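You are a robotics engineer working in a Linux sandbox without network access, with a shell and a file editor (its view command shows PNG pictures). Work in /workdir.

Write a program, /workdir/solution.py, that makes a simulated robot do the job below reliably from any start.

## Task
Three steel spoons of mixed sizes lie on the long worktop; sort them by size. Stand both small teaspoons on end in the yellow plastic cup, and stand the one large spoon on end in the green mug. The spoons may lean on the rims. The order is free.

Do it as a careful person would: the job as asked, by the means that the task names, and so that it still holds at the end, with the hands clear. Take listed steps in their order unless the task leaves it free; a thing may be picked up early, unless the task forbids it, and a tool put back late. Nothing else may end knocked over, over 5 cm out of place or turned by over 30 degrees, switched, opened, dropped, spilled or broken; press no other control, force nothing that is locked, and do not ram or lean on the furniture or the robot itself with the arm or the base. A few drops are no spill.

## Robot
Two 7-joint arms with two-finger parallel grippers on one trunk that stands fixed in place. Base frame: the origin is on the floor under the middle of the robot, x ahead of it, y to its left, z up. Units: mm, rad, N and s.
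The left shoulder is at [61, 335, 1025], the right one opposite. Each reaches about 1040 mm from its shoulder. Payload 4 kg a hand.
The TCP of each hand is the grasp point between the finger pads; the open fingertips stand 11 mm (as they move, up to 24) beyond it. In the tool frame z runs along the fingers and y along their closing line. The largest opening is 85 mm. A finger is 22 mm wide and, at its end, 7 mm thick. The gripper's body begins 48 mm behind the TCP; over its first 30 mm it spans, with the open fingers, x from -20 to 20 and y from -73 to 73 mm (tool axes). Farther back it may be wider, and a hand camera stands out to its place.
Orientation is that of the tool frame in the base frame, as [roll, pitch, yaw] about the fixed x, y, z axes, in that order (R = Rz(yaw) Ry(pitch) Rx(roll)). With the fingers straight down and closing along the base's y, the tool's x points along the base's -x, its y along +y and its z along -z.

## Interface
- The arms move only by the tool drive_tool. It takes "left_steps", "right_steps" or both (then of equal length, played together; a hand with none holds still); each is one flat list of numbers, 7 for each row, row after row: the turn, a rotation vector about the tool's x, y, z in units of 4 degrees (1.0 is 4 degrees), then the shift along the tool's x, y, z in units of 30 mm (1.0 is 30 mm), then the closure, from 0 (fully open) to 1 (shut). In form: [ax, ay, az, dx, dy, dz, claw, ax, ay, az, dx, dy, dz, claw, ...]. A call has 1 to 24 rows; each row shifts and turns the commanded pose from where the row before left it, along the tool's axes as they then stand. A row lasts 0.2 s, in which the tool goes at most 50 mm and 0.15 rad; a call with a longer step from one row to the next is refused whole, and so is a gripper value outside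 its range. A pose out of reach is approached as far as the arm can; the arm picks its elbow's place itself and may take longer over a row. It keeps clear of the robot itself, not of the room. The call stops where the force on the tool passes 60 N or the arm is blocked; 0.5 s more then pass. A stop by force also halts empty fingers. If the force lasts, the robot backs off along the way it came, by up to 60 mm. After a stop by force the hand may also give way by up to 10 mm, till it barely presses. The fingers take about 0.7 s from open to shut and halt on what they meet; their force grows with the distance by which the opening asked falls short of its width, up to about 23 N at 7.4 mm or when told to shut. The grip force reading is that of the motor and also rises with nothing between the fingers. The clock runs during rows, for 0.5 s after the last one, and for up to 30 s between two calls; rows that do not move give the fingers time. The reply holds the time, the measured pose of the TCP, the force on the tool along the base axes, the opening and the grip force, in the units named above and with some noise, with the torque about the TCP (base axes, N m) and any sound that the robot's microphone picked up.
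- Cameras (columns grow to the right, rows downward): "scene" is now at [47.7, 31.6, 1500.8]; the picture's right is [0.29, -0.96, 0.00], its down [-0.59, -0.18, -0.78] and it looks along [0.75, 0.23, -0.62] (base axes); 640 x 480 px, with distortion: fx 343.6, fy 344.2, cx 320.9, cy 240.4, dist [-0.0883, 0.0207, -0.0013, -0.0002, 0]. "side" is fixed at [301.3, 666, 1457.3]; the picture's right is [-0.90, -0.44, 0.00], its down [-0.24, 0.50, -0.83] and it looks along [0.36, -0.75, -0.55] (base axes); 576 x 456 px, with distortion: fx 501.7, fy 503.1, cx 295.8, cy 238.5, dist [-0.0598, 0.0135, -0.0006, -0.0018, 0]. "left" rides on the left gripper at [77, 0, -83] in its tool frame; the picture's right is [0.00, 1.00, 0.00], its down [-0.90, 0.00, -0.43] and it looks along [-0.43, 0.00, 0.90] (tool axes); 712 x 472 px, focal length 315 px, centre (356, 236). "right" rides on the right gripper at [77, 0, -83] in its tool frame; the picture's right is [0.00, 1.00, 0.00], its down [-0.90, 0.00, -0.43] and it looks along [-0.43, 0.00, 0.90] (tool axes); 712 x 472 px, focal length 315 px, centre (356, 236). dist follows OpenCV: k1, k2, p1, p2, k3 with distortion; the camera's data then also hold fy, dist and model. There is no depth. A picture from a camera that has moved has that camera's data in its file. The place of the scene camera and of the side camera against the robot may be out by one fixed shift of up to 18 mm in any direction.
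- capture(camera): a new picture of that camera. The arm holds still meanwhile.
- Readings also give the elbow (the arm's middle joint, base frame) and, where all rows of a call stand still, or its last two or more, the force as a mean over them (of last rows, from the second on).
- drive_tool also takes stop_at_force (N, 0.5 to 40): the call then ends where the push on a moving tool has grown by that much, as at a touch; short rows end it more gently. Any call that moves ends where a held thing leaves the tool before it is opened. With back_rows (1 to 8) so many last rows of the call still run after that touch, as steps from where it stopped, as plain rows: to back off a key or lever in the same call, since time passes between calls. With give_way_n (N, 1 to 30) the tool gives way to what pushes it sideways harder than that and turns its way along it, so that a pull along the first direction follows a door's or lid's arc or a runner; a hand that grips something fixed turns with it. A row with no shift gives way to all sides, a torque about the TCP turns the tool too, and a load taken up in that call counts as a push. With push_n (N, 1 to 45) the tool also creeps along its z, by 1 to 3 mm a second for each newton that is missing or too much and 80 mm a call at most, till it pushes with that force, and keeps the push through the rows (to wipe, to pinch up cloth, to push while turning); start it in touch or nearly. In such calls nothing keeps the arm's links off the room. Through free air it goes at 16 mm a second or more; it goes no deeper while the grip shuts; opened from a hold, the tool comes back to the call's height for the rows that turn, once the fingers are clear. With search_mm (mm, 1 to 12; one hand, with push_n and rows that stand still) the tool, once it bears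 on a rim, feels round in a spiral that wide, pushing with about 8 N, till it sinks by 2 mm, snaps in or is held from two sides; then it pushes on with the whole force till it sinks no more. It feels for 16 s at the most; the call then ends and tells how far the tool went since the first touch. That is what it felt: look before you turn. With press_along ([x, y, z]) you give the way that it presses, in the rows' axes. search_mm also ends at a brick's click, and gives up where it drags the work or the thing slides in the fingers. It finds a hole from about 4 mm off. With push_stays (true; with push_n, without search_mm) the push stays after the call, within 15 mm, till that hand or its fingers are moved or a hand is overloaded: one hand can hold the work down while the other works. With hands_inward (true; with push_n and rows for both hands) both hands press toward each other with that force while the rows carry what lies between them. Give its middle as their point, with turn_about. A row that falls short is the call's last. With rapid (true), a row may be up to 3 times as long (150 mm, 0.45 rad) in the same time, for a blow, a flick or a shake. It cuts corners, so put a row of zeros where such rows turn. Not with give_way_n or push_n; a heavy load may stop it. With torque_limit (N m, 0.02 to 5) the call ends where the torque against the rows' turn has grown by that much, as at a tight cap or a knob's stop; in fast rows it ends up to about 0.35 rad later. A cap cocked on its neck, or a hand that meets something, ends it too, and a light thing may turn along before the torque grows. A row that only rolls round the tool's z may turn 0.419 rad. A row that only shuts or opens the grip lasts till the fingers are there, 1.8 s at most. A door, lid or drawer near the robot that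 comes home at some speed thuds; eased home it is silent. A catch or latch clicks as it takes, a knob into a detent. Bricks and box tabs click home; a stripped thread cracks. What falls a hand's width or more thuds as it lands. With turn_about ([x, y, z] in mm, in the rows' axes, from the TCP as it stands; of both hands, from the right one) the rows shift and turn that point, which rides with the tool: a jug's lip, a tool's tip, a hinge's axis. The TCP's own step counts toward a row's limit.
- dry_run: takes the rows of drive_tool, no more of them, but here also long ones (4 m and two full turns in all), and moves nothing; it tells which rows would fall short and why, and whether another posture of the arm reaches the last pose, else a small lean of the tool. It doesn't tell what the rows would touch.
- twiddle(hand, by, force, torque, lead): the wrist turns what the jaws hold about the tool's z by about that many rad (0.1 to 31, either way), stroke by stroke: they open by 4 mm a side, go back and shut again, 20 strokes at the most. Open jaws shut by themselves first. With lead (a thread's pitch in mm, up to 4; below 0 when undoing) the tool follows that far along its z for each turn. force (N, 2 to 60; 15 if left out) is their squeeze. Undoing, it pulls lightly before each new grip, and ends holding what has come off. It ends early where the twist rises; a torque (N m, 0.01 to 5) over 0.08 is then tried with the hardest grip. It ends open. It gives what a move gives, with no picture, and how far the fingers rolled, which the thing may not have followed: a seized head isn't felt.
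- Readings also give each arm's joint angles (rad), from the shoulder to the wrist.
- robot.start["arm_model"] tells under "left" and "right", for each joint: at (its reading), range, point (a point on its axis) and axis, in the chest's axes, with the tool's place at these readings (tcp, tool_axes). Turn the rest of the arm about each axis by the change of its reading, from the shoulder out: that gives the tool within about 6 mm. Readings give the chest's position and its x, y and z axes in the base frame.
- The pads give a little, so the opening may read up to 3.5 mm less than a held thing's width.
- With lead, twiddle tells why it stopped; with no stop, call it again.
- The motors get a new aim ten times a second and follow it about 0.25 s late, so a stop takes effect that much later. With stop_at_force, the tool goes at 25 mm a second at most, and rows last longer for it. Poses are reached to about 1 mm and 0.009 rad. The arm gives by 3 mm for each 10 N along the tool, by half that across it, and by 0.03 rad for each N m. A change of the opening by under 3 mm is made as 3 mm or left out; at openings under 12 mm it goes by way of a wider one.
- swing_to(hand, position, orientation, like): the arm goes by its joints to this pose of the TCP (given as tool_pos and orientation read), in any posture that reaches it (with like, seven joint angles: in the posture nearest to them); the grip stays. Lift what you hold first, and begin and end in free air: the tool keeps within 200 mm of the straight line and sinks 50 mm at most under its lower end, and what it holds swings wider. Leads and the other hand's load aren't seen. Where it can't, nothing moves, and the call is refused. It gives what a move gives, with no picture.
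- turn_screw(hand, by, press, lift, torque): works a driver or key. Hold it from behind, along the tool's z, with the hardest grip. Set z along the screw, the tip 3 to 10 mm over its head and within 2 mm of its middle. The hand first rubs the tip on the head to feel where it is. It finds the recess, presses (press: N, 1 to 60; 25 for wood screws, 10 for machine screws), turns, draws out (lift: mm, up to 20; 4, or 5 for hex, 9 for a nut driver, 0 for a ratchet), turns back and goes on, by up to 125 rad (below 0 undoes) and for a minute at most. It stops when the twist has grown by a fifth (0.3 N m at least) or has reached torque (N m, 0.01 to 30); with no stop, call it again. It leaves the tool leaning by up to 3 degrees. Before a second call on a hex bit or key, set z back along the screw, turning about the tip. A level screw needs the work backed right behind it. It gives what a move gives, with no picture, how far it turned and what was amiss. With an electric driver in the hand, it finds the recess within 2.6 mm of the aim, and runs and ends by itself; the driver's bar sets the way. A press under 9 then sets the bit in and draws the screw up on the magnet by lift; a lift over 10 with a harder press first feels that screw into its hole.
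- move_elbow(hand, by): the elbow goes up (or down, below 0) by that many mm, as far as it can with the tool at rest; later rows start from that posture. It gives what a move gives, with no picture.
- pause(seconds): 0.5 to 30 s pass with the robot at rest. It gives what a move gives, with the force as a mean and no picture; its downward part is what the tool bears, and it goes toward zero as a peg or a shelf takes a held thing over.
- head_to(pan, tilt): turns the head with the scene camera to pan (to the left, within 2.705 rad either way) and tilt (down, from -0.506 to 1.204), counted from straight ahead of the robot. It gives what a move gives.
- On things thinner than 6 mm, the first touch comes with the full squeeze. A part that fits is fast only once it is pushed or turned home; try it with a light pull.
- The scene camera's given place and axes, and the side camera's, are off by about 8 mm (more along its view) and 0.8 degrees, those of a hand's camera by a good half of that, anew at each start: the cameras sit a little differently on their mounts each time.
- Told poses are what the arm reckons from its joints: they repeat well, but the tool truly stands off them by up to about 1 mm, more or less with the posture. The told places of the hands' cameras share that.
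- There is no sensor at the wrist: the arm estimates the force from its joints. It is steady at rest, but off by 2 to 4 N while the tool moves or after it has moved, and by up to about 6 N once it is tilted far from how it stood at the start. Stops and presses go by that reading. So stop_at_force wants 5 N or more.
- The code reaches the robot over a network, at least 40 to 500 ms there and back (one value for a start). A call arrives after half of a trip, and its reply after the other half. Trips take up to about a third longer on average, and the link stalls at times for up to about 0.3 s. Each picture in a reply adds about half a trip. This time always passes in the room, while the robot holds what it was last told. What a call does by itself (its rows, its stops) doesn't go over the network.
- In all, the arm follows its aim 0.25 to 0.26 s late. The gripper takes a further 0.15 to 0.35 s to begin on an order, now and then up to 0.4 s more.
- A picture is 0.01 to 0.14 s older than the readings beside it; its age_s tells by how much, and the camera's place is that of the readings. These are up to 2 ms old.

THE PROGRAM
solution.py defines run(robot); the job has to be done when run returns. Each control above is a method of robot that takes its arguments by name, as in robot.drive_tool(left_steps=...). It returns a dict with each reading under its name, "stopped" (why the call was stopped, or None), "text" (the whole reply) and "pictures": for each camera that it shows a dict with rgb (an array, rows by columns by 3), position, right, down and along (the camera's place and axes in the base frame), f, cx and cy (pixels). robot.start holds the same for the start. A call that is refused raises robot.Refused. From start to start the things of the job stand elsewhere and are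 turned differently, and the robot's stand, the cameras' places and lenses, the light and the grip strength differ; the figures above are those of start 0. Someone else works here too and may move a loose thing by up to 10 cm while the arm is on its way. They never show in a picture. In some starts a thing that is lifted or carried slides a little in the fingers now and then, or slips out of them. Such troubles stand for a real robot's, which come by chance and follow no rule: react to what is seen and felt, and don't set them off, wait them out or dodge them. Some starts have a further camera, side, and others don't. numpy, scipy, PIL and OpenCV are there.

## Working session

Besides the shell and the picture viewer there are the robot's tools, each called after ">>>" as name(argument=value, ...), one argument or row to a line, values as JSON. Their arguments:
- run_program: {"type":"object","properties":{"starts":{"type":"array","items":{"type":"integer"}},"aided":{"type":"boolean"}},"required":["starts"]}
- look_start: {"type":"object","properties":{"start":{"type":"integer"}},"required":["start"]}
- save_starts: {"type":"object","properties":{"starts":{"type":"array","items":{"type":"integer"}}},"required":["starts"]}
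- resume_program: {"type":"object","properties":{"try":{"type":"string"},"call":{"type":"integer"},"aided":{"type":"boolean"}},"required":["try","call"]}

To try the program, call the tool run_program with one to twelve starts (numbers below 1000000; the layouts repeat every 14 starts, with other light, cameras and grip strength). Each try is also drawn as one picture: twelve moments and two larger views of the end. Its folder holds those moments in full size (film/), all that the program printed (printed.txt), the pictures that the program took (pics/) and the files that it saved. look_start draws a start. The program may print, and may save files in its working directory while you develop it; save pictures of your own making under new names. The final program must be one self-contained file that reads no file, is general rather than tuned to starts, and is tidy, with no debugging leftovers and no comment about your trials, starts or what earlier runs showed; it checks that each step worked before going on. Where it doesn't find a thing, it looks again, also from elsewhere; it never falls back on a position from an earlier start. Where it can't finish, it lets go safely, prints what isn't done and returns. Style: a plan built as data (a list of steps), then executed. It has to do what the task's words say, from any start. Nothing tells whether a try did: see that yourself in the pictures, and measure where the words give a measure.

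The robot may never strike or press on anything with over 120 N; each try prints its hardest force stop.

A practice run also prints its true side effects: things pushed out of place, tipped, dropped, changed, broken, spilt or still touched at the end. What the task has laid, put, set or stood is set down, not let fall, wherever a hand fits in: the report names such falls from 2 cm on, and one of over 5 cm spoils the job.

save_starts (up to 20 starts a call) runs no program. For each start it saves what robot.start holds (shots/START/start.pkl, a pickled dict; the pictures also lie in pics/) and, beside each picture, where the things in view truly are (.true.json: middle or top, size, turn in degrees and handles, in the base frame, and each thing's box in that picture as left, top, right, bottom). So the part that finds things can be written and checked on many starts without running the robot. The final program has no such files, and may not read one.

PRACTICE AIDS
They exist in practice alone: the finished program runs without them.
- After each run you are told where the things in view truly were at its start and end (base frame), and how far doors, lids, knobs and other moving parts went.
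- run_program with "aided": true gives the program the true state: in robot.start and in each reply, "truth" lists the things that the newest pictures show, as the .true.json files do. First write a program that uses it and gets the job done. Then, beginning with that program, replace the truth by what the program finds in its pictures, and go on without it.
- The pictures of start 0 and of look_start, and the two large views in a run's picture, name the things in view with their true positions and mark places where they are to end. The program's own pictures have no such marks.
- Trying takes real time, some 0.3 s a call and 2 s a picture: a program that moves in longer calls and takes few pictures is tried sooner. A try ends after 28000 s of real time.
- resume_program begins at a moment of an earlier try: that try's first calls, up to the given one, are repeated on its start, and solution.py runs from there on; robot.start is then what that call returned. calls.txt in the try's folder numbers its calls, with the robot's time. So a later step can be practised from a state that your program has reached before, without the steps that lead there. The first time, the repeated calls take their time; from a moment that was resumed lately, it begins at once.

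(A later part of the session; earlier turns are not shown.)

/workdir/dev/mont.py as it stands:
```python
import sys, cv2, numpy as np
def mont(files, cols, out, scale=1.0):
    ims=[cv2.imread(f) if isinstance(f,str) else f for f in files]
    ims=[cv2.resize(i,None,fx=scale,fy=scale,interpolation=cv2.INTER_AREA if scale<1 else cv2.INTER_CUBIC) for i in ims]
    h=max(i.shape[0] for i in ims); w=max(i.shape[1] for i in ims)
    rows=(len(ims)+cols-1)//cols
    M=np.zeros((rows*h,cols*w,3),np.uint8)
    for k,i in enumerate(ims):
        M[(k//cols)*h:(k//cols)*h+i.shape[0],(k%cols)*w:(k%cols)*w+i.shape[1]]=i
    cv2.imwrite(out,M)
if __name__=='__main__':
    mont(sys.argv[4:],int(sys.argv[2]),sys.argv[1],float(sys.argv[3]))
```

View /workdir/v/a.png

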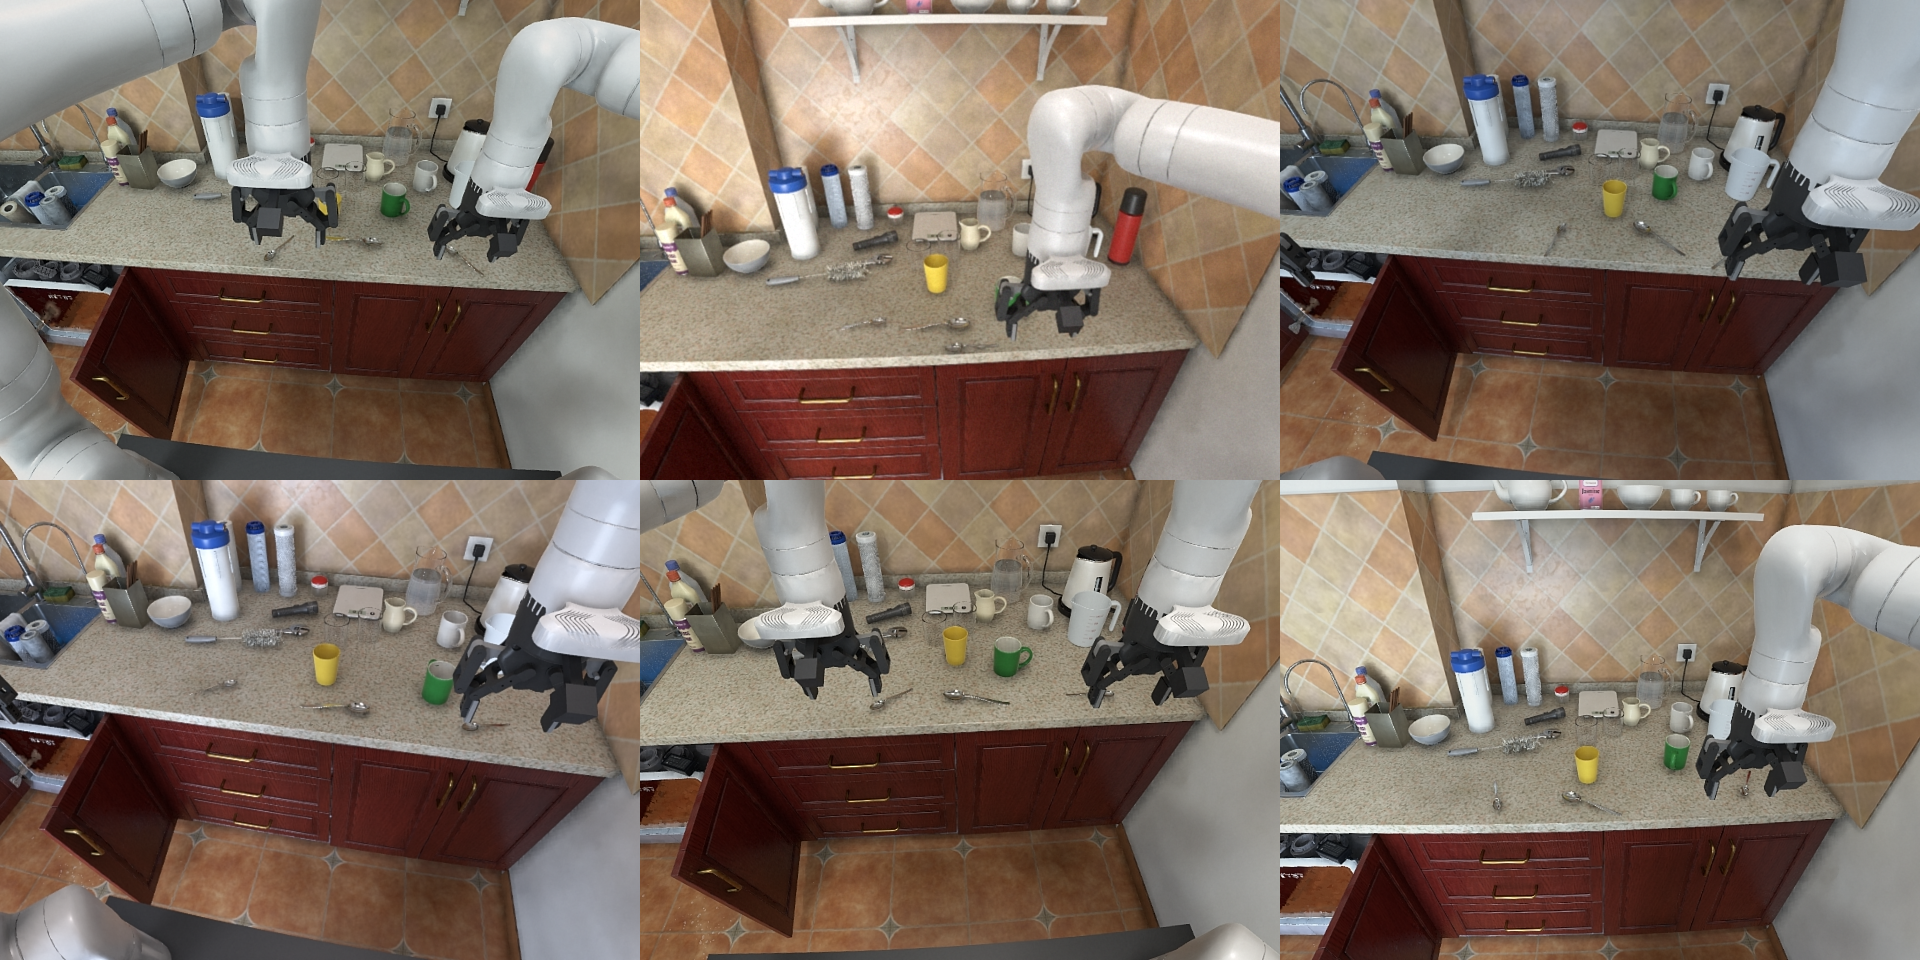

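View /workdir/v/b.png

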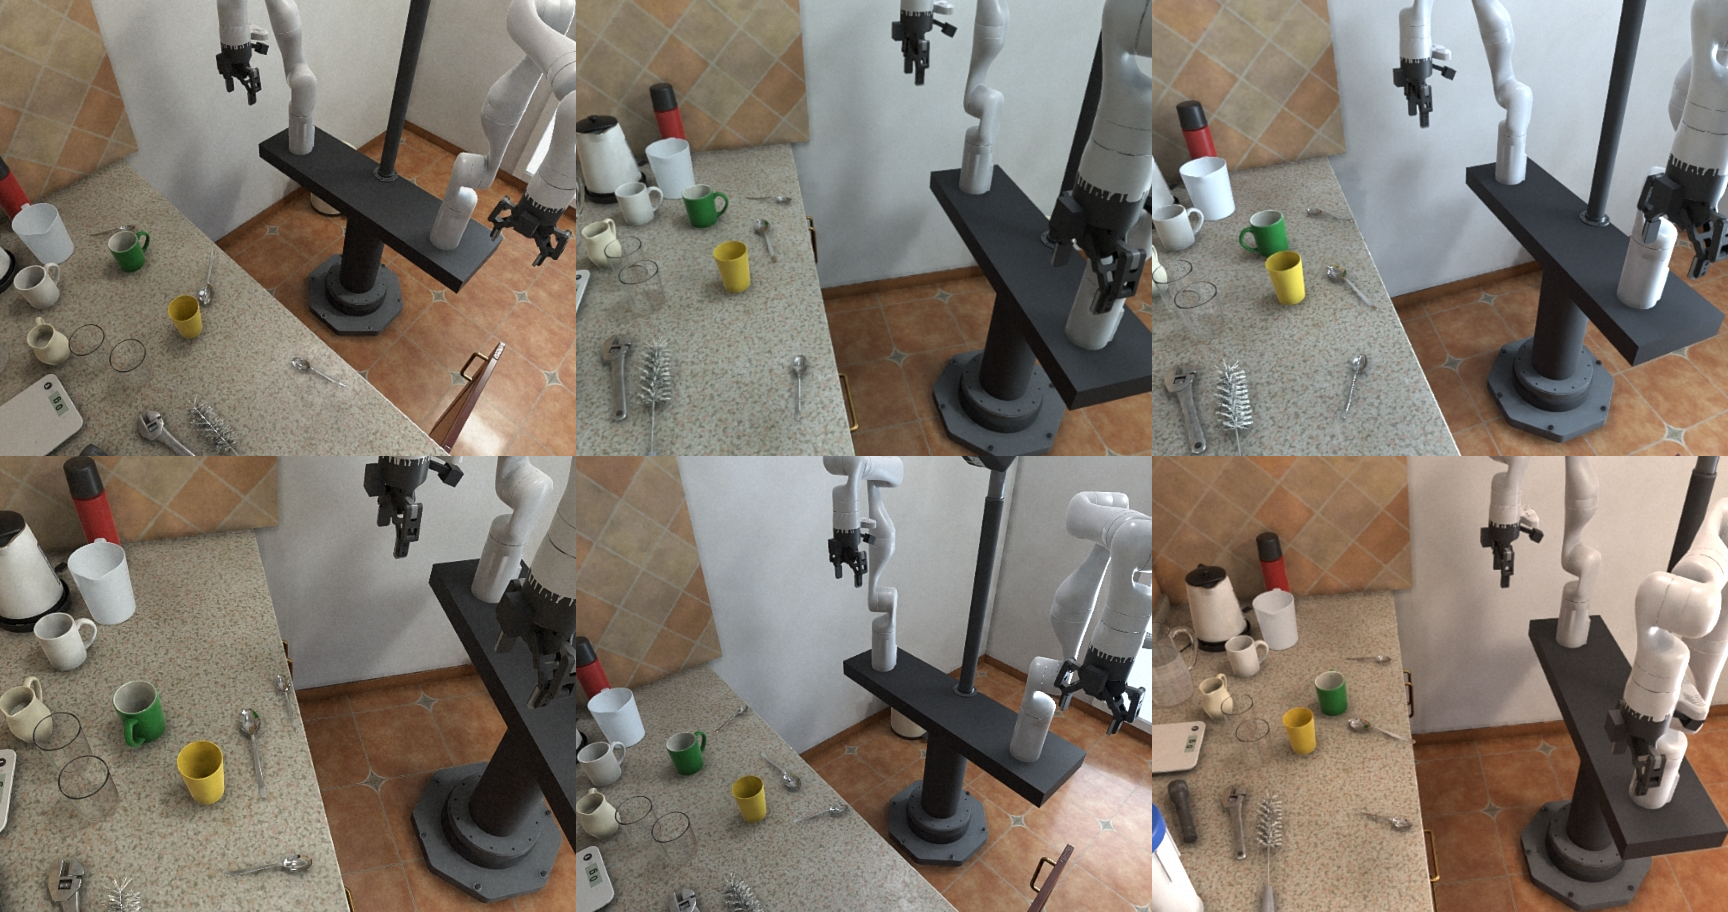

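```bash
cd /workdir; cat > dev/kin.py <<'E'
import numpy as np
from scipy.spatial.transform import Rotation as Rot
def unit(v):
    v=np.asarray(v,float); return v/np.linalg.norm(v)
def rot(axis,a):
    x,y,z=axis; K=np.array([[0,-z,y],[z,0,-x],[-y,x,0]])
    return np.eye(3)+np.sin(a)*K+(1-np.cos(a))*K@K
class Arm:
    def __init__(s,start,hand):
        m=start['arm_model'][hand]
        C=np.array(start['chest axes']).T; c=np.array(start['chest position'])
        s.at=np.array(m['at']); s.lo,s.hi=np.array(m['range']).T
        s.pt=np.array(m['point'])@C.T+c; s.ax=np.array([unit(C@a) for a in m['axis']])
        s.tcp=C@m['tcp']+c; s.R=C@np.array(m['tool_axes']).T
    def fk(s,q):
        R=np.eye(3); t=np.zeros(3); P=[];A=[]
        for i in range(7):
            P.append(R@s.pt[i]+t); A.append(R@s.ax[i])
            r=rot(s.ax[i],q[i]-s.at[i]); t=t+R@(s.pt[i]-r@s.pt[i]); R=R@r
        return R@s.tcp+t,R@s.R,np.array(P),np.array(A)
    def ik(s,p,R,q,n=60):
        q=np.array(q,float)
        for _ in range(n):
            p0,R0,P,A=s.fk(q)
            e=np.r_[(p-p0)/300,Rot.from_matrix(R@R0.T).as_rotvec()]
            if np.linalg.norm(e)<1e-4: return q,True
            J=np.vstack([np.cross(A,p0-P).T/300,A.T])
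            d=J.T@np.linalg.solve(J@J.T+1e-3*np.eye(6),e)
            d*=min(1,0.4/np.abs(d).max())
            q=np.clip(q+d,s.lo,s.hi)
        return q,False
E
python3 -c "
import pickle,sys; sys.path.insert(0,'dev')
from kin import *
np.set_printoptions(precision=3,suppress=True)
s=pickle.load(open('shots/0/start.pkl','rb')); print(list(s))
for h in ['left','right']:
    a=Arm(s,h); p,R,P,A=a.fk(np.zeros(7)); print(p);print(R);print(P);print(A)
    s2=pickle.load(open('shots/3/start.pkl','rb'))
    p,R,P,A=a.fk(s2[h+'_joint angles']); print(p,s2[h+'_tool_pos'])
for i in range(20):
    s=pickle.load(open(f'shots/{i}/start.pkl','rb')); print(i,s['left_joint angles'],s['right_joint angles'],s['left_orientation'],s['chest position'],s['head pan, tilt'])
"
```

```text
['stopped', 'text', 'clock', 'left_tool_pos', 'left_orientation', 'left_wrist_force', 'left_wrist_torque', 'left_gripper_width', 'left_gripper_force', 'left_joint angles', 'left_elbow', 'right_tool_pos', 'right_orientation', 'right_wrist_force', 'right_wrist_torque', 'right_gripper_width', 'right_gripper_force', 'right_joint angles', 'right_elbow', 'chest position', 'chest axes', 'head pan, tilt', 'pictures', 'arm_model']
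[  59.908  328.5   2069.197]
[[-1. -0.  0.]
 [ 0. -1. -0.]
 [ 0. -0.  1.]]
[[  60.066  329.988  896.2  ]
 [  60.048  335.348 1024.6  ]
 [  60.054  341.765 1234.957]
 [  60.067  335.364 1445.35 ]
 [  60.05   328.972 1653.837]
 [  60.047  328.818 1759.697]
 [  59.964  328.584 1927.097]]
[[ 0.  0. -1.]
 [ 0.  1.  0.]
 [ 0. -0.  1.]
 [ 0.  1.  0.]
 [-0. -0.  1.]
 [ 0.  1.  0.]
 [ 0. -0.  1.]]
[ 335.099  545.157 1080.463] [335.5, 544.4, 1080.8]
[  60.015 -328.663 2069.233]
[[-1.  0. -0.]
 [-0. -1.  0.]
 [-0.  0.  1.]]
[[  59.934 -330.012  896.2  ]
 [  59.909 -335.365 1024.6  ]
 [  59.933 -341.77  1234.994]
 [  59.939 -335.404 1445.405]
 [  59.913 -329.034 1653.753]
 [  59.999 -328.824 1759.733]
 [  60.044 -328.663 1927.133]]
[[ 0.  0.  1.]
 [ 0.  1.  0.]
 [ 0. -0. -1.]
 [ 0.  1. -0.]
 [ 0.  0. -1.]
 [-0.  1. -0.]
 [ 0. -0. -1.]]
[ 324.616 -188.889 1185.119] [325.4, -188.8, 1185.1]
0 [0.154, 0.246, -0.372, 1.286, 0.089, 1.625, 2.63] [0.578, 0.157, -0.082, 1.365, 0.012, 1.621, 2.484] [-3.142, -0.002, -3.14] [-0.0, 0.0, 1024.6] [0.295, 0.67]
1 [0.433, 0.192, -0.297, 1.267, 0.056, 1.689, 2.426] [-0.548, 0.363, -1.265, 1.482, 0.346, 1.548, 2.433] [3.141, 0.0, 3.139] [0.1, -0.2, 1024.8] [0.075, 0.766]
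2 [-0.675, 0.091, 0.087, 1.653, -0.005, 1.4, -2.379] [-0.038, 0.293, -0.661, 1.361, 0.18, 1.548, 2.534] [-3.142, -0.003, -3.14] [0.0, 0.1, 1024.8] [-0.058, 0.562]
3 [-0.419, 0.089, 0.276, 1.656, -0.024, 1.4, -2.445] [0.459, -0.023, -0.026, 1.436, 0.0, 1.73, 2.658] [3.141, -0.001, 3.142] [-0.1, -0.1, 1024.8] [0.068, 0.789]
4 [-0.78, 0.084, 0.016, 1.559, -0.002, 1.501, -2.346] [0.436, 0.049, -0.112, 1.318, 0.005, 1.773, 2.592] [-3.141, 0.0, -3.142] [0.1, 0.1, 1024.6] [0.171, 0.813]
5 [0.147, 0.293, -0.461, 1.23, 0.129, 1.646, 2.562] [-0.927, 0.361, -1.625, 1.436, 0.365, 1.716, 2.494] [3.142, 0.0, 3.141] [0.0, 0.1, 1024.9] [-0.052, 0.838]
6 [-0.564, 0.086, 0.105, 1.4, -0.009, 1.656, -2.473] [-0.38, 0.195, -0.876, 1.318, 0.15, 1.695, 2.674] [3.141, 0.0, 3.141] [0.0, 0.1, 1024.7] [-0.035, 0.56]
7 [-0.567, 0.079, 0.159, 1.557, -0.012, 1.508, -2.414] [-0.454, 0.248, -1.04, 1.323, 0.215, 1.688, 2.595] [-3.141, 0.0, 3.14] [-0.1, -0.0, 1024.7] [0.122, 0.614]
8 [-0.562, 0.082, 0.14, 1.473, -0.012, 1.588, -2.44] [0.445, 0.007, -0.07, 1.436, 0.0, 1.696, 2.627] [-3.142, 0.0, -3.142] [-0.0, 0.1, 1025.0] [0.138, 0.911]
9 [-0.651, 0.082, 0.171, 1.587, -0.014, 1.475, -2.318] [0.115, 0.342, -0.543, 1.382, 0.175, 1.466, 2.491] [-3.141, 0.0, 3.141] [-0.0, -0.1, 1024.8] [0.103, 0.749]
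10 [-0.15, 0.098, -0.469, 1.492, 0.044, 1.56, 2.824] [0.246, 0.363, -0.435, 1.253, 0.148, 1.557, 2.482] [3.142, 0.0, -3.142] [-0.2, -0.1, 1024.8] [-0.138, 0.897]
11 [-0.452, 0.082, 0.223, 1.401, -0.017, 1.658, -2.468] [0.789, -0.077, 0.309, 1.435, 0.023, 1.78, 2.667] [3.14, 0.002, 3.14] [0.1, 0.1, 1025.0] [-0.36, 0.878]
12 [-0.962, 0.08, -0.14, 1.452, 0.01, 1.609, -2.32] [0.618, 0.175, -0.056, 1.377, 0.009, 1.587, 2.47] [3.141, 0.0, -3.142] [0.1, 0.2, 1024.7] [0.021, 0.857]
13 [-0.243, 0.099, 0.562, 1.278, -0.054, 1.78, -2.349] [-0.443, 0.215, -0.956, 1.44, 0.175, 1.578, 2.641] [3.142, 0.002, -3.142] [0.0, -0.0, 1024.6] [-0.096, 0.667]
14 [0.452, 0.094, -0.14, 1.244, 0.014, 1.803, 2.555] [0.562, 0.075, -0.003, 1.3, 0.0, 1.766, 2.576] [3.142, 0.0, 3.14] [0.0, 0.1, 1024.6] [0.304, 0.689]
15 [-0.157, 0.089, 0.599, 1.37, -0.051, 1.7, -2.395] [-0.374, 0.199, -0.873, 1.311, 0.152, 1.702, 2.67] [3.141, -0.002, -3.142] [0.1, 0.2, 1024.8] [-0.113, 0.88]
16 [-0.028, 0.265, -0.613, 1.312, 0.152, 1.607, 2.578] [0.532, 0.058, -0.014, 1.276, 0.002, 1.808, 2.595] [-3.14, 0.002, 3.141] [-0.1, -0.1, 1024.7] [0.136, 0.649]
17 [0.695, 0.164, 0.058, 1.302, -0.009, 1.676, 2.503] [0.539, 0.047, -0.009, 1.384, 0.0, 1.71, 2.592] [-3.141, 0.0, -3.141] [-0.1, -0.0, 1025.0] [-0.105, 0.813]
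18 [-0.398, 0.086, 0.442, 1.374, -0.037, 1.691, -2.309] [-0.403, 0.241, -0.969, 1.356, 0.197, 1.646, 2.602] [-3.141, 0.0, -3.141] [0.0, 0.0, 1025.0] [0.04, 0.672]
19 [-0.312, 0.41, 0.49, 1.264, -0.188, 1.513, -2.361] [2.346, -0.332, 1.627, 1.351, 0.337, 1.758, 2.492] [-3.142, 0.0, -3.141] [-0.1, -0.0, 1024.8] [-0.351, 0.756]
```

```bash
cd /workdir; cat > dev/explore1.py <<'E'
import pickle
def frame(az,tilt):
    z=np.array([np.sin(tilt)*np.cos(az),np.sin(tilt)*np.sin(az),-np.cos(tilt)])
    x=np.array([np.cos(tilt)*np.cos(az),np.cos(tilt)*np.sin(az),np.sin(tilt)])
    return np.c_[x,np.cross(z,x),z]
def run(robot):
    st=robot.start
    arms={h:Arm(st,h) for h in ('left','right')}
    S={'last':st}; log=[]
    def swing(h,p,R):
        sg=1 if h=='left' else -1
        az=np.arctan2(p[1]-335*sg,p[0]-60)
        q,ok=arms[h].ik(np.array(p,float),R,[-sg*az,0.8,0,1.0,0,1.0,0],200)
        t0=S['last']['clock']
        try:
            r=robot.swing_to(hand=h,position=[float(v) for v in p],orientation=[float(v) for v in Rot.from_matrix(R).as_euler('xyz')],like=[float(v) for v in q])
        except robot.Refused as e:
            print('refused',h,p,e); return False
        S['last']=r
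        print(h,np.round(p),ok,np.round(q,2),r[h+'_joint angles'],r[h+'_tool_pos'],r['stopped'],r['clock']-t0,list(r['pictures']))
        return True
    def cap(c,tag):
        r=robot.capture(camera=c); S['last']=r; log.append((tag,c,r)); return r
    r25=np.radians(25.5)
    swing('left',[600,450,1100],frame(0,r25))
    swing('right',[600,-400,1100],frame(0,r25))
    print(S['last']['text'])
    r=robot.head_to(pan=0.0,tilt=0.7); print(list(r['pictures']))
    r=cap('scene','scene'); truth=r['truth']; print(r['text'])
    truth=truth['things'] if isinstance(truth,dict) else truth
    for y in (450,250,50):
        swing('left',[760,y,1050],frame(0,r25)); cap('left','survey')
    swing('left',[600,450,1100],frame(0,r25))
    for y in (-400,-200,0):
        swing('right',[760,y,1050],frame(0,r25)); cap('right','survey')
    swing('right',[600,-400,1100],frame(0,r25))
    for t in truth:
        if 'spoon' not in t['name']: continue
        c=np.array(t['centre']); yaw=np.radians(t['yaw'])
        h='left' if c[1]>-100 else 'right'
        for dz in (140,60):
            swing(h,c+[-20,0,dz],frame(0,r25)); cap(h,'close')
        swing(h,c+[-120,0,90],frame(0,np.radians(70))); 
        swing(h,c+[-130,0,30],frame(0,np.radians(85))); cap(h,'side')
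        swing(h,c+[-120,0,150],frame(0,np.radians(70))); 
        swing(h,[600,450 if h=='left' else -400,1100],frame(0,r25))
    pickle.dump(log,open('log.pkl','wb'))
E
cat dev/kin.py dev/explore1.py > solution.py
```

```text
(no output)
```

>>> run_program(
  starts=[0],
  aided=true,
)

```text
start 0: the program crashed; ended at 17 s after 4 calls; force stops 0; side effects: none; picture: runs/002_start0/film.png
truly, at the start (base frame, mm): teaspoon middle [731.0, 241.0, 797.0], turned -124.0 degrees; plastic cup middle [834.0, 88.0, 840.0], turned -143.0 degrees; spoon middle [720.0, 20.0, 799.0], turned -90.0 degrees; mug middle [949.0, -107.0, 837.0], turned -82.0 degrees; teaspoon middle [650.0, -63.0, 797.0], turned -99.0 degrees
truly, at the end (base frame, mm): teaspoon middle [731.0, 241.0, 797.0], turned -124.0 degrees; plastic cup middle [834.0, 88.0, 840.0], turned -143.0 degrees; spoon middle [720.0, 20.0, 799.0], turned -90.0 degrees; mug middle [949.0, -107.0, 837.0], turned -82.0 degrees; teaspoon middle [650.0, -63.0, 797.0], turned -99.0 degrees
left [ 600  450 1100] True [-0.39  0.28 -0.14  1.45 -0.09  0.98  0.3 ] [-0.367, 0.276, -0.101, 1.459, -0.11, 0.977, 0.319] [600.1, 450.1, 1100.2] None 7.5 []
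right [ 600 -400 1100] True [-0.24  0.25 -0.09  1.49 -0.06  0.96  0.18] [-0.22, 0.25, -0.061, 1.492, -0.066, 0.962, 0.188] [599.8, -399.6, 1099.9] None 7.4 []
clock: 14.9
left_tool_pos: [600.1, 449.8, 1100.1]
left_orientation: [-3.141, -0.448, -0.004]
left_wrist_force: [0.6, 1.4, -0.3]
left_wrist_torque: [-0.26, 0.13, -0.07]
left_gripper_width: 85.1
left_gripper_force: 0.0
left_joint angles: [-0.365, 0.276, -0.101, 1.459, -0.11, 0.977, 0.319]
left_elbow: [165.0, 376.0, 1430.0]
right_tool_pos: [599.8, -399.6, 1099.9]
right_orientation: [3.141, -0.443, 0.0]
right_wrist_force: [-1.1, -2.3, -0.1]
right_wrist_torque: [0.11, -0.29, 0.3]
right_gripper_width: 85.1
right_gripper_force: 0.1
right_joint angles: [-0.22, 0.25, -0.061, 1.492, -0.066, 0.962, 0.188]
right_elbow: [159.9, -357.9, 1432.9]
chest position: [-0.0, 0.0, 1024.6]
chest axes: [[1.0, 0.0, 0.0], [0.0, 1.0, 0.0], [0.0, 0.0, 1.0]]
head pan, tilt: [0.295, 0.67]
[]
taken
Traceback (most recent call last):
  File "solution.py", line 63, in run
    swing('left',[760,y,1050],frame(0,r25)); cap('left','survey')
    ~~~~~^^^^^^^^^^^^^^^^^^^^^^^^^^^^^^^^^^
  File "solution.py", line 45, in swing
    t0=S['last']['clock']
       ~~~~~~~~~^^^^^^^^^
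KeyError: 'clock'
```

```bash
cd /workdir; sed -i "s/r=robot.capture(camera=c); S\['last'\]=r; log.append((tag,c,r)); return r/r=robot.capture(camera=c); log.append((tag,c,r,S['last'])); return r/; s/print(r\['text'\])/print(list(r),list(r['pictures'][ 'scene']))/; /print(S\['last'\]\['text'\])/d" dev/explore1.py; cat dev/kin.py dev/explore1.py > solution.py; ls -R runs | head -30; cat runs/002_start0/calls.txt
```

```text
runs:
002_start0

runs/002_start0:
calls.txt
film
film.png
pics
printed.txt
solution.py

runs/002_start0/film:
00_0s.png
01_0s.png
02_7s.png
03_7s.png
04_7s.png
05_15s.png
06_15s.png
07_16s.png
08_16s.png
09_16s.png
10_17s.png
11_17s.png

runs/002_start0/pics:
000_left.json
000_left.png
000_right.json
000_right.png
1 7.5 s swing_to
2 14.9 s swing_to
3 16.3 s head_to
4 16.4 s capture
```

>>> run_program(
  starts=[0],
  aided=true,
)

```text
start 0: the program ran to its end; ended at 91 s after 45 calls; force stops 0; side effects: none; picture: runs/003_start0/film.png
truly, at the start (base frame, mm): teaspoon middle [731.0, 241.0, 797.0], turned -124.0 degrees; plastic cup middle [834.0, 88.0, 840.0], turned -143.0 degrees; spoon middle [720.0, 20.0, 799.0], turned -90.0 degrees; mug middle [949.0, -107.0, 837.0], turned -82.0 degrees; teaspoon middle [650.0, -63.0, 797.0], turned -99.0 degrees
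truly, at the end (base frame, mm): teaspoon middle [731.0, 241.0, 797.0], turned -124.0 degrees; plastic cup middle [834.0, 88.0, 840.0], turned -143.0 degrees; spoon middle [720.0, 20.0, 799.0], turned -90.0 degrees; mug middle [949.0, -107.0, 837.0], turned -82.0 degrees; teaspoon middle [650.0, -63.0, 797.0], turned -99.0 degrees
truly, parts that move: top drawer slides from 0 (shut) to 400 (open) mm: 0 at the start, 0 to 0 on the way, 0 at the end; kettle lid turns from 0 (shut) to 82 (open) degrees: -0 at the start, -0 to -0 on the way, -0 at the end; kettle switch turns from 0 (shut) to 14 (open) degrees: 0 at the start, 0 to 0 on the way, 0 at the end
 0.44 -0.19] [0.213, 0.735, 0.075, 1.529, 0.051, 0.438, -0.209] [710.8, 240.8, 857.3] None 1.6000000000000014 []
left [611. 241. 887.] True [ 0.57  0.86  0.33  2.43 -0.24 -1.27 -0.29] [0.571, 0.866, 0.335, 2.436, -0.234, -1.278, -0.297] [610.8, 240.9, 887.5] None 6.0 []
left [601. 241. 827.] True [ 0.51  1.34  0.16  2.35 -0.47 -1.9  -0.38] [0.511, 1.335, 0.164, 2.349, -0.48, -1.894, -0.386] [600.8, 241.0, 827.1] None 2.6000000000000014 []
left [611. 241. 947.] True [ 0.66  0.66  0.45  2.44 -0.2  -1.06 -0.26] [0.627, 0.654, 0.414, 2.44, -0.202, -1.075, -0.239] [610.8, 241.5, 946.8] None 3.3999999999999986 []
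left [ 600  450 1100] True [-0.39  0.28 -0.14  1.45 -0.09  0.98  0.3 ] [-0.353, 0.278, -0.087, 1.456, -0.112, 0.983, 0.312] [600.0, 450.1, 1099.9] None 6.799999999999997 []
left [700.  20. 939.] True [ 0.66  0.79  0.25  1.13  0.06  0.85 -0.55] [0.661, 0.787, 0.237, 1.131, 0.068, 0.848, -0.562] [699.8, 19.4, 938.5] None 3.6000000000000014 []
left [700.  20. 859.] True [ 0.68  0.88  0.26  1.23  0.04  0.67 -0.57] [0.667, 0.874, 0.241, 1.232, 0.068, 0.663, -0.593] [700.0, 20.2, 859.0] None 1.6000000000000014 []
left [600.  20. 889.] True [ 1.58  1.19  1.08  2.05 -0.46 -0.39 -0.8 ] [1.574, 1.185, 1.073, 2.054, -0.468, -0.389, -0.789] [600.1, 19.8, 889.0] None 4.099999999999994 []
left [590.  20. 829.] True [ 1.59  1.49  0.89  1.99 -1.06 -0.7  -0.58] [1.576, 1.485, 0.869, 1.984, -1.073, -0.719, -0.548] [590.1, 19.5, 828.4] None 2.5 []
left [600.  20. 949.] True [ 1.63  1.08  1.2   2.06 -0.3  -0.29 -0.85] [1.621, 1.072, 1.187, 2.058, -0.339, -0.298, -0.806] [600.1, 20.3, 948.8] None 3.1000000000000085 []
left [ 600  450 1100] True [-0.39  0.28 -0.14  1.45 -0.09  0.98  0.3 ] [-0.375, 0.279, -0.113, 1.452, -0.108, 0.986, 0.312] [600.2, 449.7, 1100.6] None 5.8999999999999915 []
left [630. -63. 937.] True [ 0.89  0.78  0.32  1.17  0.07  0.87 -0.73] [0.887, 0.78, 0.319, 1.164, 0.072, 0.876, -0.73] [630.0, -63.4, 936.9] None 4.1000000000000085 []
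left [630. -63. 857.] True [ 0.9   0.87  0.34  1.27  0.04  0.69 -0.75] [0.892, 0.871, 0.321, 1.265, 0.07, 0.693, -0.77] [629.9, -62.8, 856.9] None 1.5 []
refused left [530. -63. 887.] it found no way there; nothing moved
refused left [520. -63. 827.] it found no way there; nothing moved
refused left [530. -63. 947.] it found no way there; nothing moved
left [ 600  450 1100] True [-0.39  0.28 -0.14  1.45 -0.09  0.98  0.3 ] [-0.374, 0.279, -0.112, 1.452, -0.103, 0.986, 0.311] [599.8, 450.5, 1100.2] None 4.8999999999999915 []
```

```bash
cd /workdir; ls runs/003_start0 runs/003_start0/pics | tr '\n' ' '; head -12 runs/003_start0/printed.txt; cd runs/003_start0/pics; python3 ../../../dev/mont.py ../../../v/a.png 3 0.9 $(ls *.png | grep -v ^000 | head -7 | tail -6)
```

```text
runs/003_start0: calls.txt film film.png log.pkl pics printed.txt solution.py  runs/003_start0/pics: 000_left.json 000_left.png 000_right.json 000_right.png 000_scene.json 000_scene.png 000_side.json 000_side.png 006_scene.json 006_scene.png 008_left.json 008_left.png 010_left.json 010_left.png 013_left.json 013_left.png 017_right.json 017_right.png 019_right.json 019_right.png 021_right.json 021_right.png 025_left.json 025_left.png 027_left.json 027_left.png 031_left.json 031_left.png 037_left.json 037_left.png 040_left.json 040_left.png 044_left.json 044_left.png 049_left.json 049_left.png 052_left.json 052_left.png 055_left.json 055_left.png left [ 600  450 1100] True [-0.39  0.28 -0.14  1.45 -0.09  0.98  0.3 ] [-0.358, 0.279, -0.089, 1.45, -0.115, 0.99, 0.321] [600.2, 449.7, 1100.3] None 7.5 []
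right [ 600 -400 1100] True [-0.24  0.25 -0.09  1.49 -0.06  0.96  0.18] [-0.204, 0.25, -0.038, 1.492, -0.077, 0.963, 0.199] [600.2, -400.6, 1099.6] None 7.4 []
[]
['stopped', 'text', 'taken', 'truth', 'pictures'] ['position', 'right', 'down', 'along', 'f', 'cx', 'cy', 'fy', 'dist', 'model', 'age_s', 'rgb']
left [ 760  450 1050] True [-0.25  0.69 -0.09  0.95 -0.03  1.07  0.2 ] [-0.25, 0.691, -0.086, 0.944, -0.037, 1.075, 0.209] [760.3, 449.9, 1049.9] None 3.700000000000001 []
left [ 760  250 1050] True [ 0.16  0.66  0.06  1.    0.02  1.04 -0.13] [0.155, 0.665, 0.042, 0.99, 0.031, 1.049, -0.136] [760.3, 249.8, 1050.0] None 2.0 []
left [ 760   50 1050] True [ 0.51  0.86  0.19  0.62  0.03  1.26 -0.42] [0.506, 0.859, 0.166, 0.621, 0.054, 1.257, -0.428] [760.4, 49.2, 1048.7] None 2.0 []
left [ 600  450 1100] True [-0.39  0.28 -0.14  1.45 -0.09  0.98  0.3 ] [-0.37, 0.278, -0.106, 1.454, -0.103, 0.984, 0.309] [599.6, 450.1, 1100.6] None 3.299999999999997 []
right [ 760 -400 1050] True [-0.15  0.66 -0.05  1.   -0.02  1.04  0.12] [-0.148, 0.665, -0.051, 0.993, -0.021, 1.045, 0.122] [760.2, -400.0, 1049.5] None 2.1000000000000014 []
right [ 760 -200 1050] True [ 0.27  0.69  0.1   0.95  0.03  1.07 -0.21] [0.265, 0.689, 0.093, 0.944, 0.037, 1.075, -0.216] [760.0, -199.4, 1049.7] None 2.1000000000000014 []
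right [ 760    0 1050] True [ 0.56  0.98  0.21  0.37  0.02  1.41 -0.48] [0.548, 0.981, 0.148, 0.36, 0.079, 1.412, -0.489] [760.2, 0.2, 1050.4] None 2.5 []
right [ 600 -400 1100] True [-0.24  0.25 -0.09  1.49 -0.06  0.96  0.18] [-0.225, 0.251, -0.066, 1.489, -0.066, 0.967, 0.183] [600.1, -400.4, 1100.4] None 3.8999999999999986 []
```

View /workdir/v/a.png

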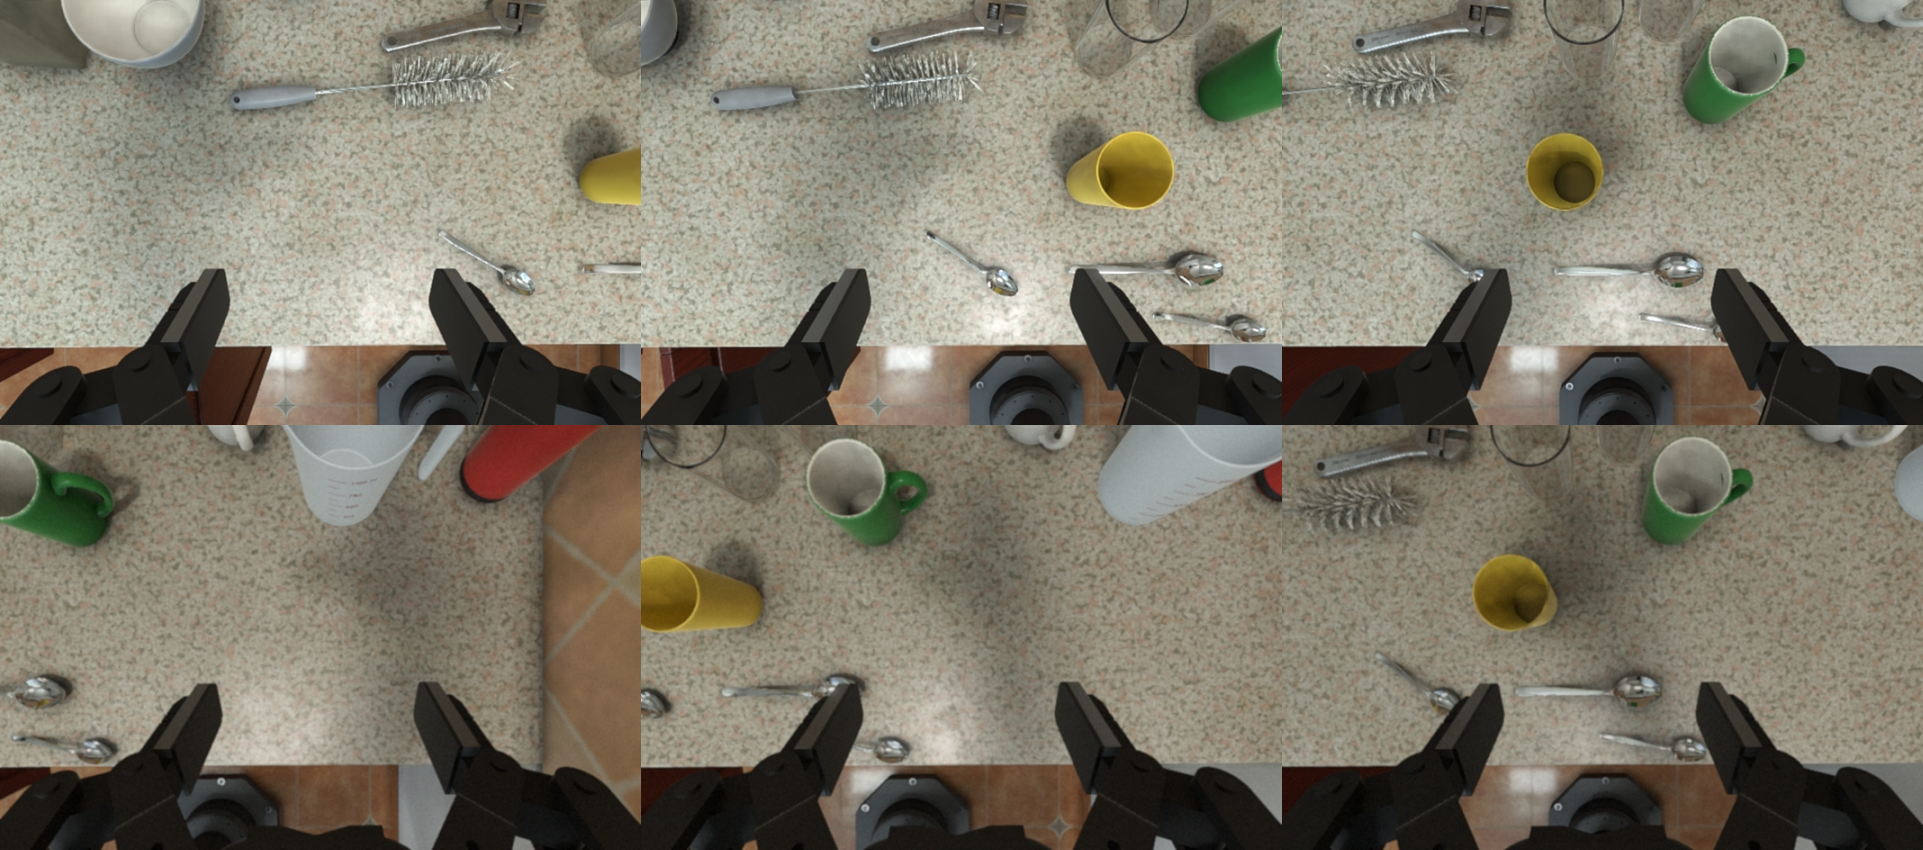

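```bash
cd /workdir/runs/003_start0/pics; python3 ../../../dev/mont.py ../../../v/a.png 2 1.3 025_left.png 031_left.png 040_left.png 044_left.png
```

```text
(no output)
```

View /workdir/v/a.png

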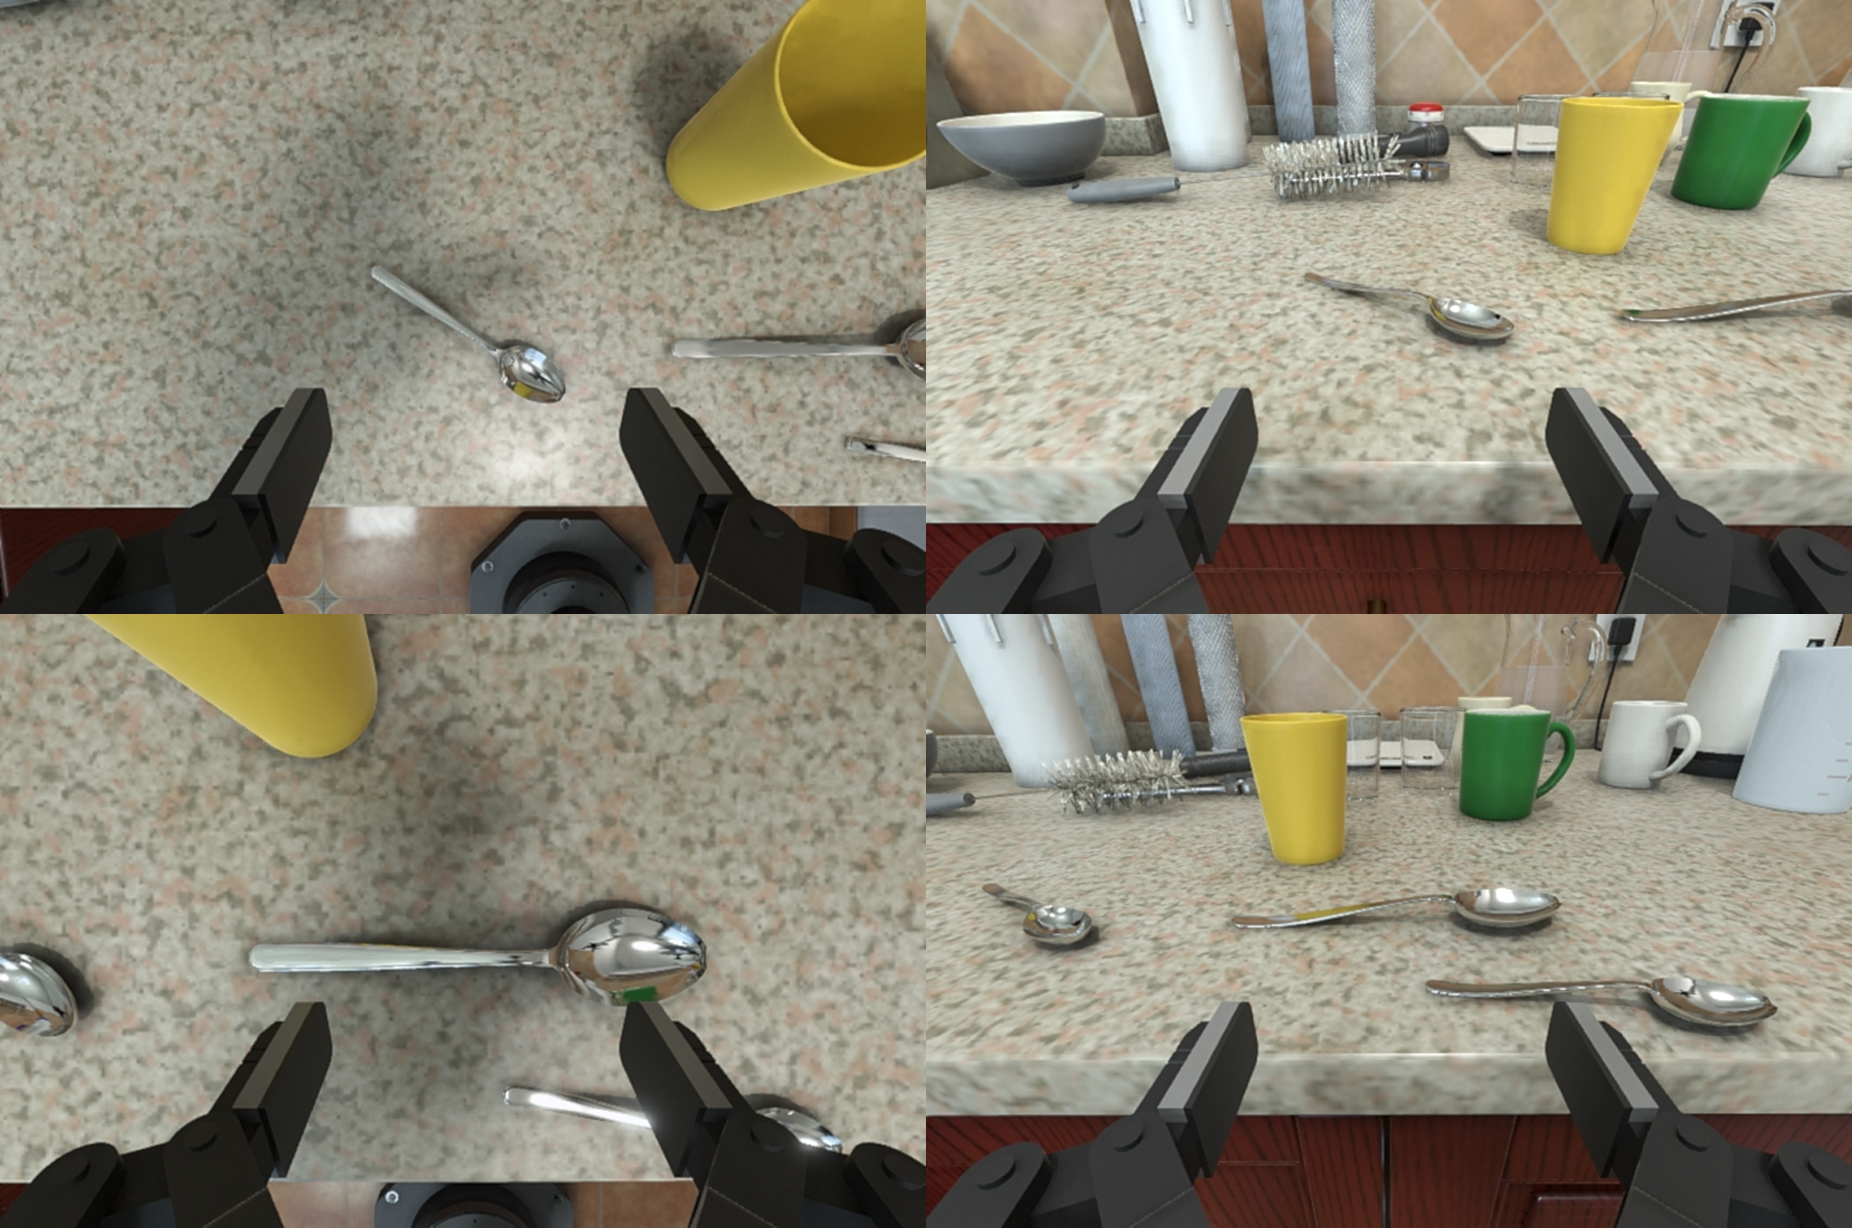

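```bash
cd /workdir; cat > dev/cam.py <<'E'
import numpy as np, cv2
def project(pic,P):
    d=np.asarray(P,float)-pic['position']
    z=d@pic['along']; x=d@pic['right']/z; y=d@pic['down']/z
    if 'dist' in pic:
        k1,k2,p1,p2,k3=pic['dist']; r2=x*x+y*y; g=1+k1*r2+k2*r2*r2+k3*r2**3
        x,y=x*g+2*p1*x*y+p2*(r2+2*x*x), y*g+p1*(r2+2*y*y)+2*p2*x*y
    return np.stack([pic['f']*x+pic['cx'],pic.get('fy',pic['f'])*y+pic['cy']],-1)
def sample(pic,o,a,b,ra,rb,s):
    A,B=np.meshgrid(np.arange(ra[0],ra[1],1/s),np.arange(rb[0],rb[1],1/s))
    uv=project(pic,np.array(o)+A[...,None]*np.array(a)+B[...,None]*np.array(b)).astype(np.float32)
    return cv2.remap(pic['rgb'][...,::-1].copy(),uv[...,0],uv[...,1],cv2.INTER_CUBIC)
E
cat > dev/t1.py <<'E'
import pickle,sys; sys.path.insert(0,'dev')
from cam import *
log=pickle.load(open('runs/003_start0/log.pkl','rb'))
for i,l in enumerate(log): print(i,l[0],l[1],l[2]['pictures'][l[1]]['position'])
def grid(im,ra,rb,s):
    for a in range(ra[0],ra[1],10):
        x=int((a-ra[0])*s); cv2.line(im,(x,0),(x,12),(0,0,255),1); cv2.putText(im,str(a),(x,24),0,0.4,(0,0,255),1)
    for b in range(rb[0],rb[1],5):
        y=int((b-rb[0])*s); cv2.line(im,(0,y),(12,y),(0,0,255),1); cv2.putText(im,str(b),(12,y+4),0,0.4,(0,0,255),1)
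        for x in range(0,im.shape[1],10*s): cv2.circle(im,(x,y),1,(255,0,0),-1)
    return im
out=[]
for k,ks,c,yaw in ((11,12,(720,20),-90),(14,12,(650,-63),-99)):
    d=np.array([np.cos(np.radians(yaw)),np.sin(np.radians(yaw)),0]); n=np.array([-d[1],d[0],0])
    pic=log[k][2]['pictures']['left']
    out.append(grid(sample(pic,[*c,800],d,-n,(-110,110),(-25,25),7),(-110,110),(-25,25),7))
    pic=log[ks][2]['pictures']['left']
    out.append(grid(sample(pic,[*c,790],d,[0,0,-1],(-110,110),(-30,10),7),(-110,110),(-30,10),7))
cv2.imwrite('v/a.png',np.vstack(out))
E
python3 dev/t1.py
```

```text
0 scene scene [ 5.0700e+01 -1.0000e-01  1.4975e+03]
1 survey left [ 794.3  450.8 1158.5]
2 survey left [ 794.   250.7 1158.4]
3 survey left [ 793.3   49.8 1159.6]
4 survey right [ 793.4 -400.2 1157.1]
5 survey right [ 793.2 -199.7 1157.1]
6 survey right [ 7.937e+02 -5.000e-01  1.157e+03]
7 close left [ 743.8  241.5 1045.2]
8 close left [744.1 241.9 965.8]
9 side left [524.9 241.4 911.5]
10 close left [ 733.2   20.5 1047. ]
11 close left [733.4  21.  967.6]
12 side left [514.1  19.6 912.8]
13 close left [ 663.4  -62.6 1045.7]
14 close left [663.4 -62.1 965.3]
15 side left [663.5 -62.  965.6]
```

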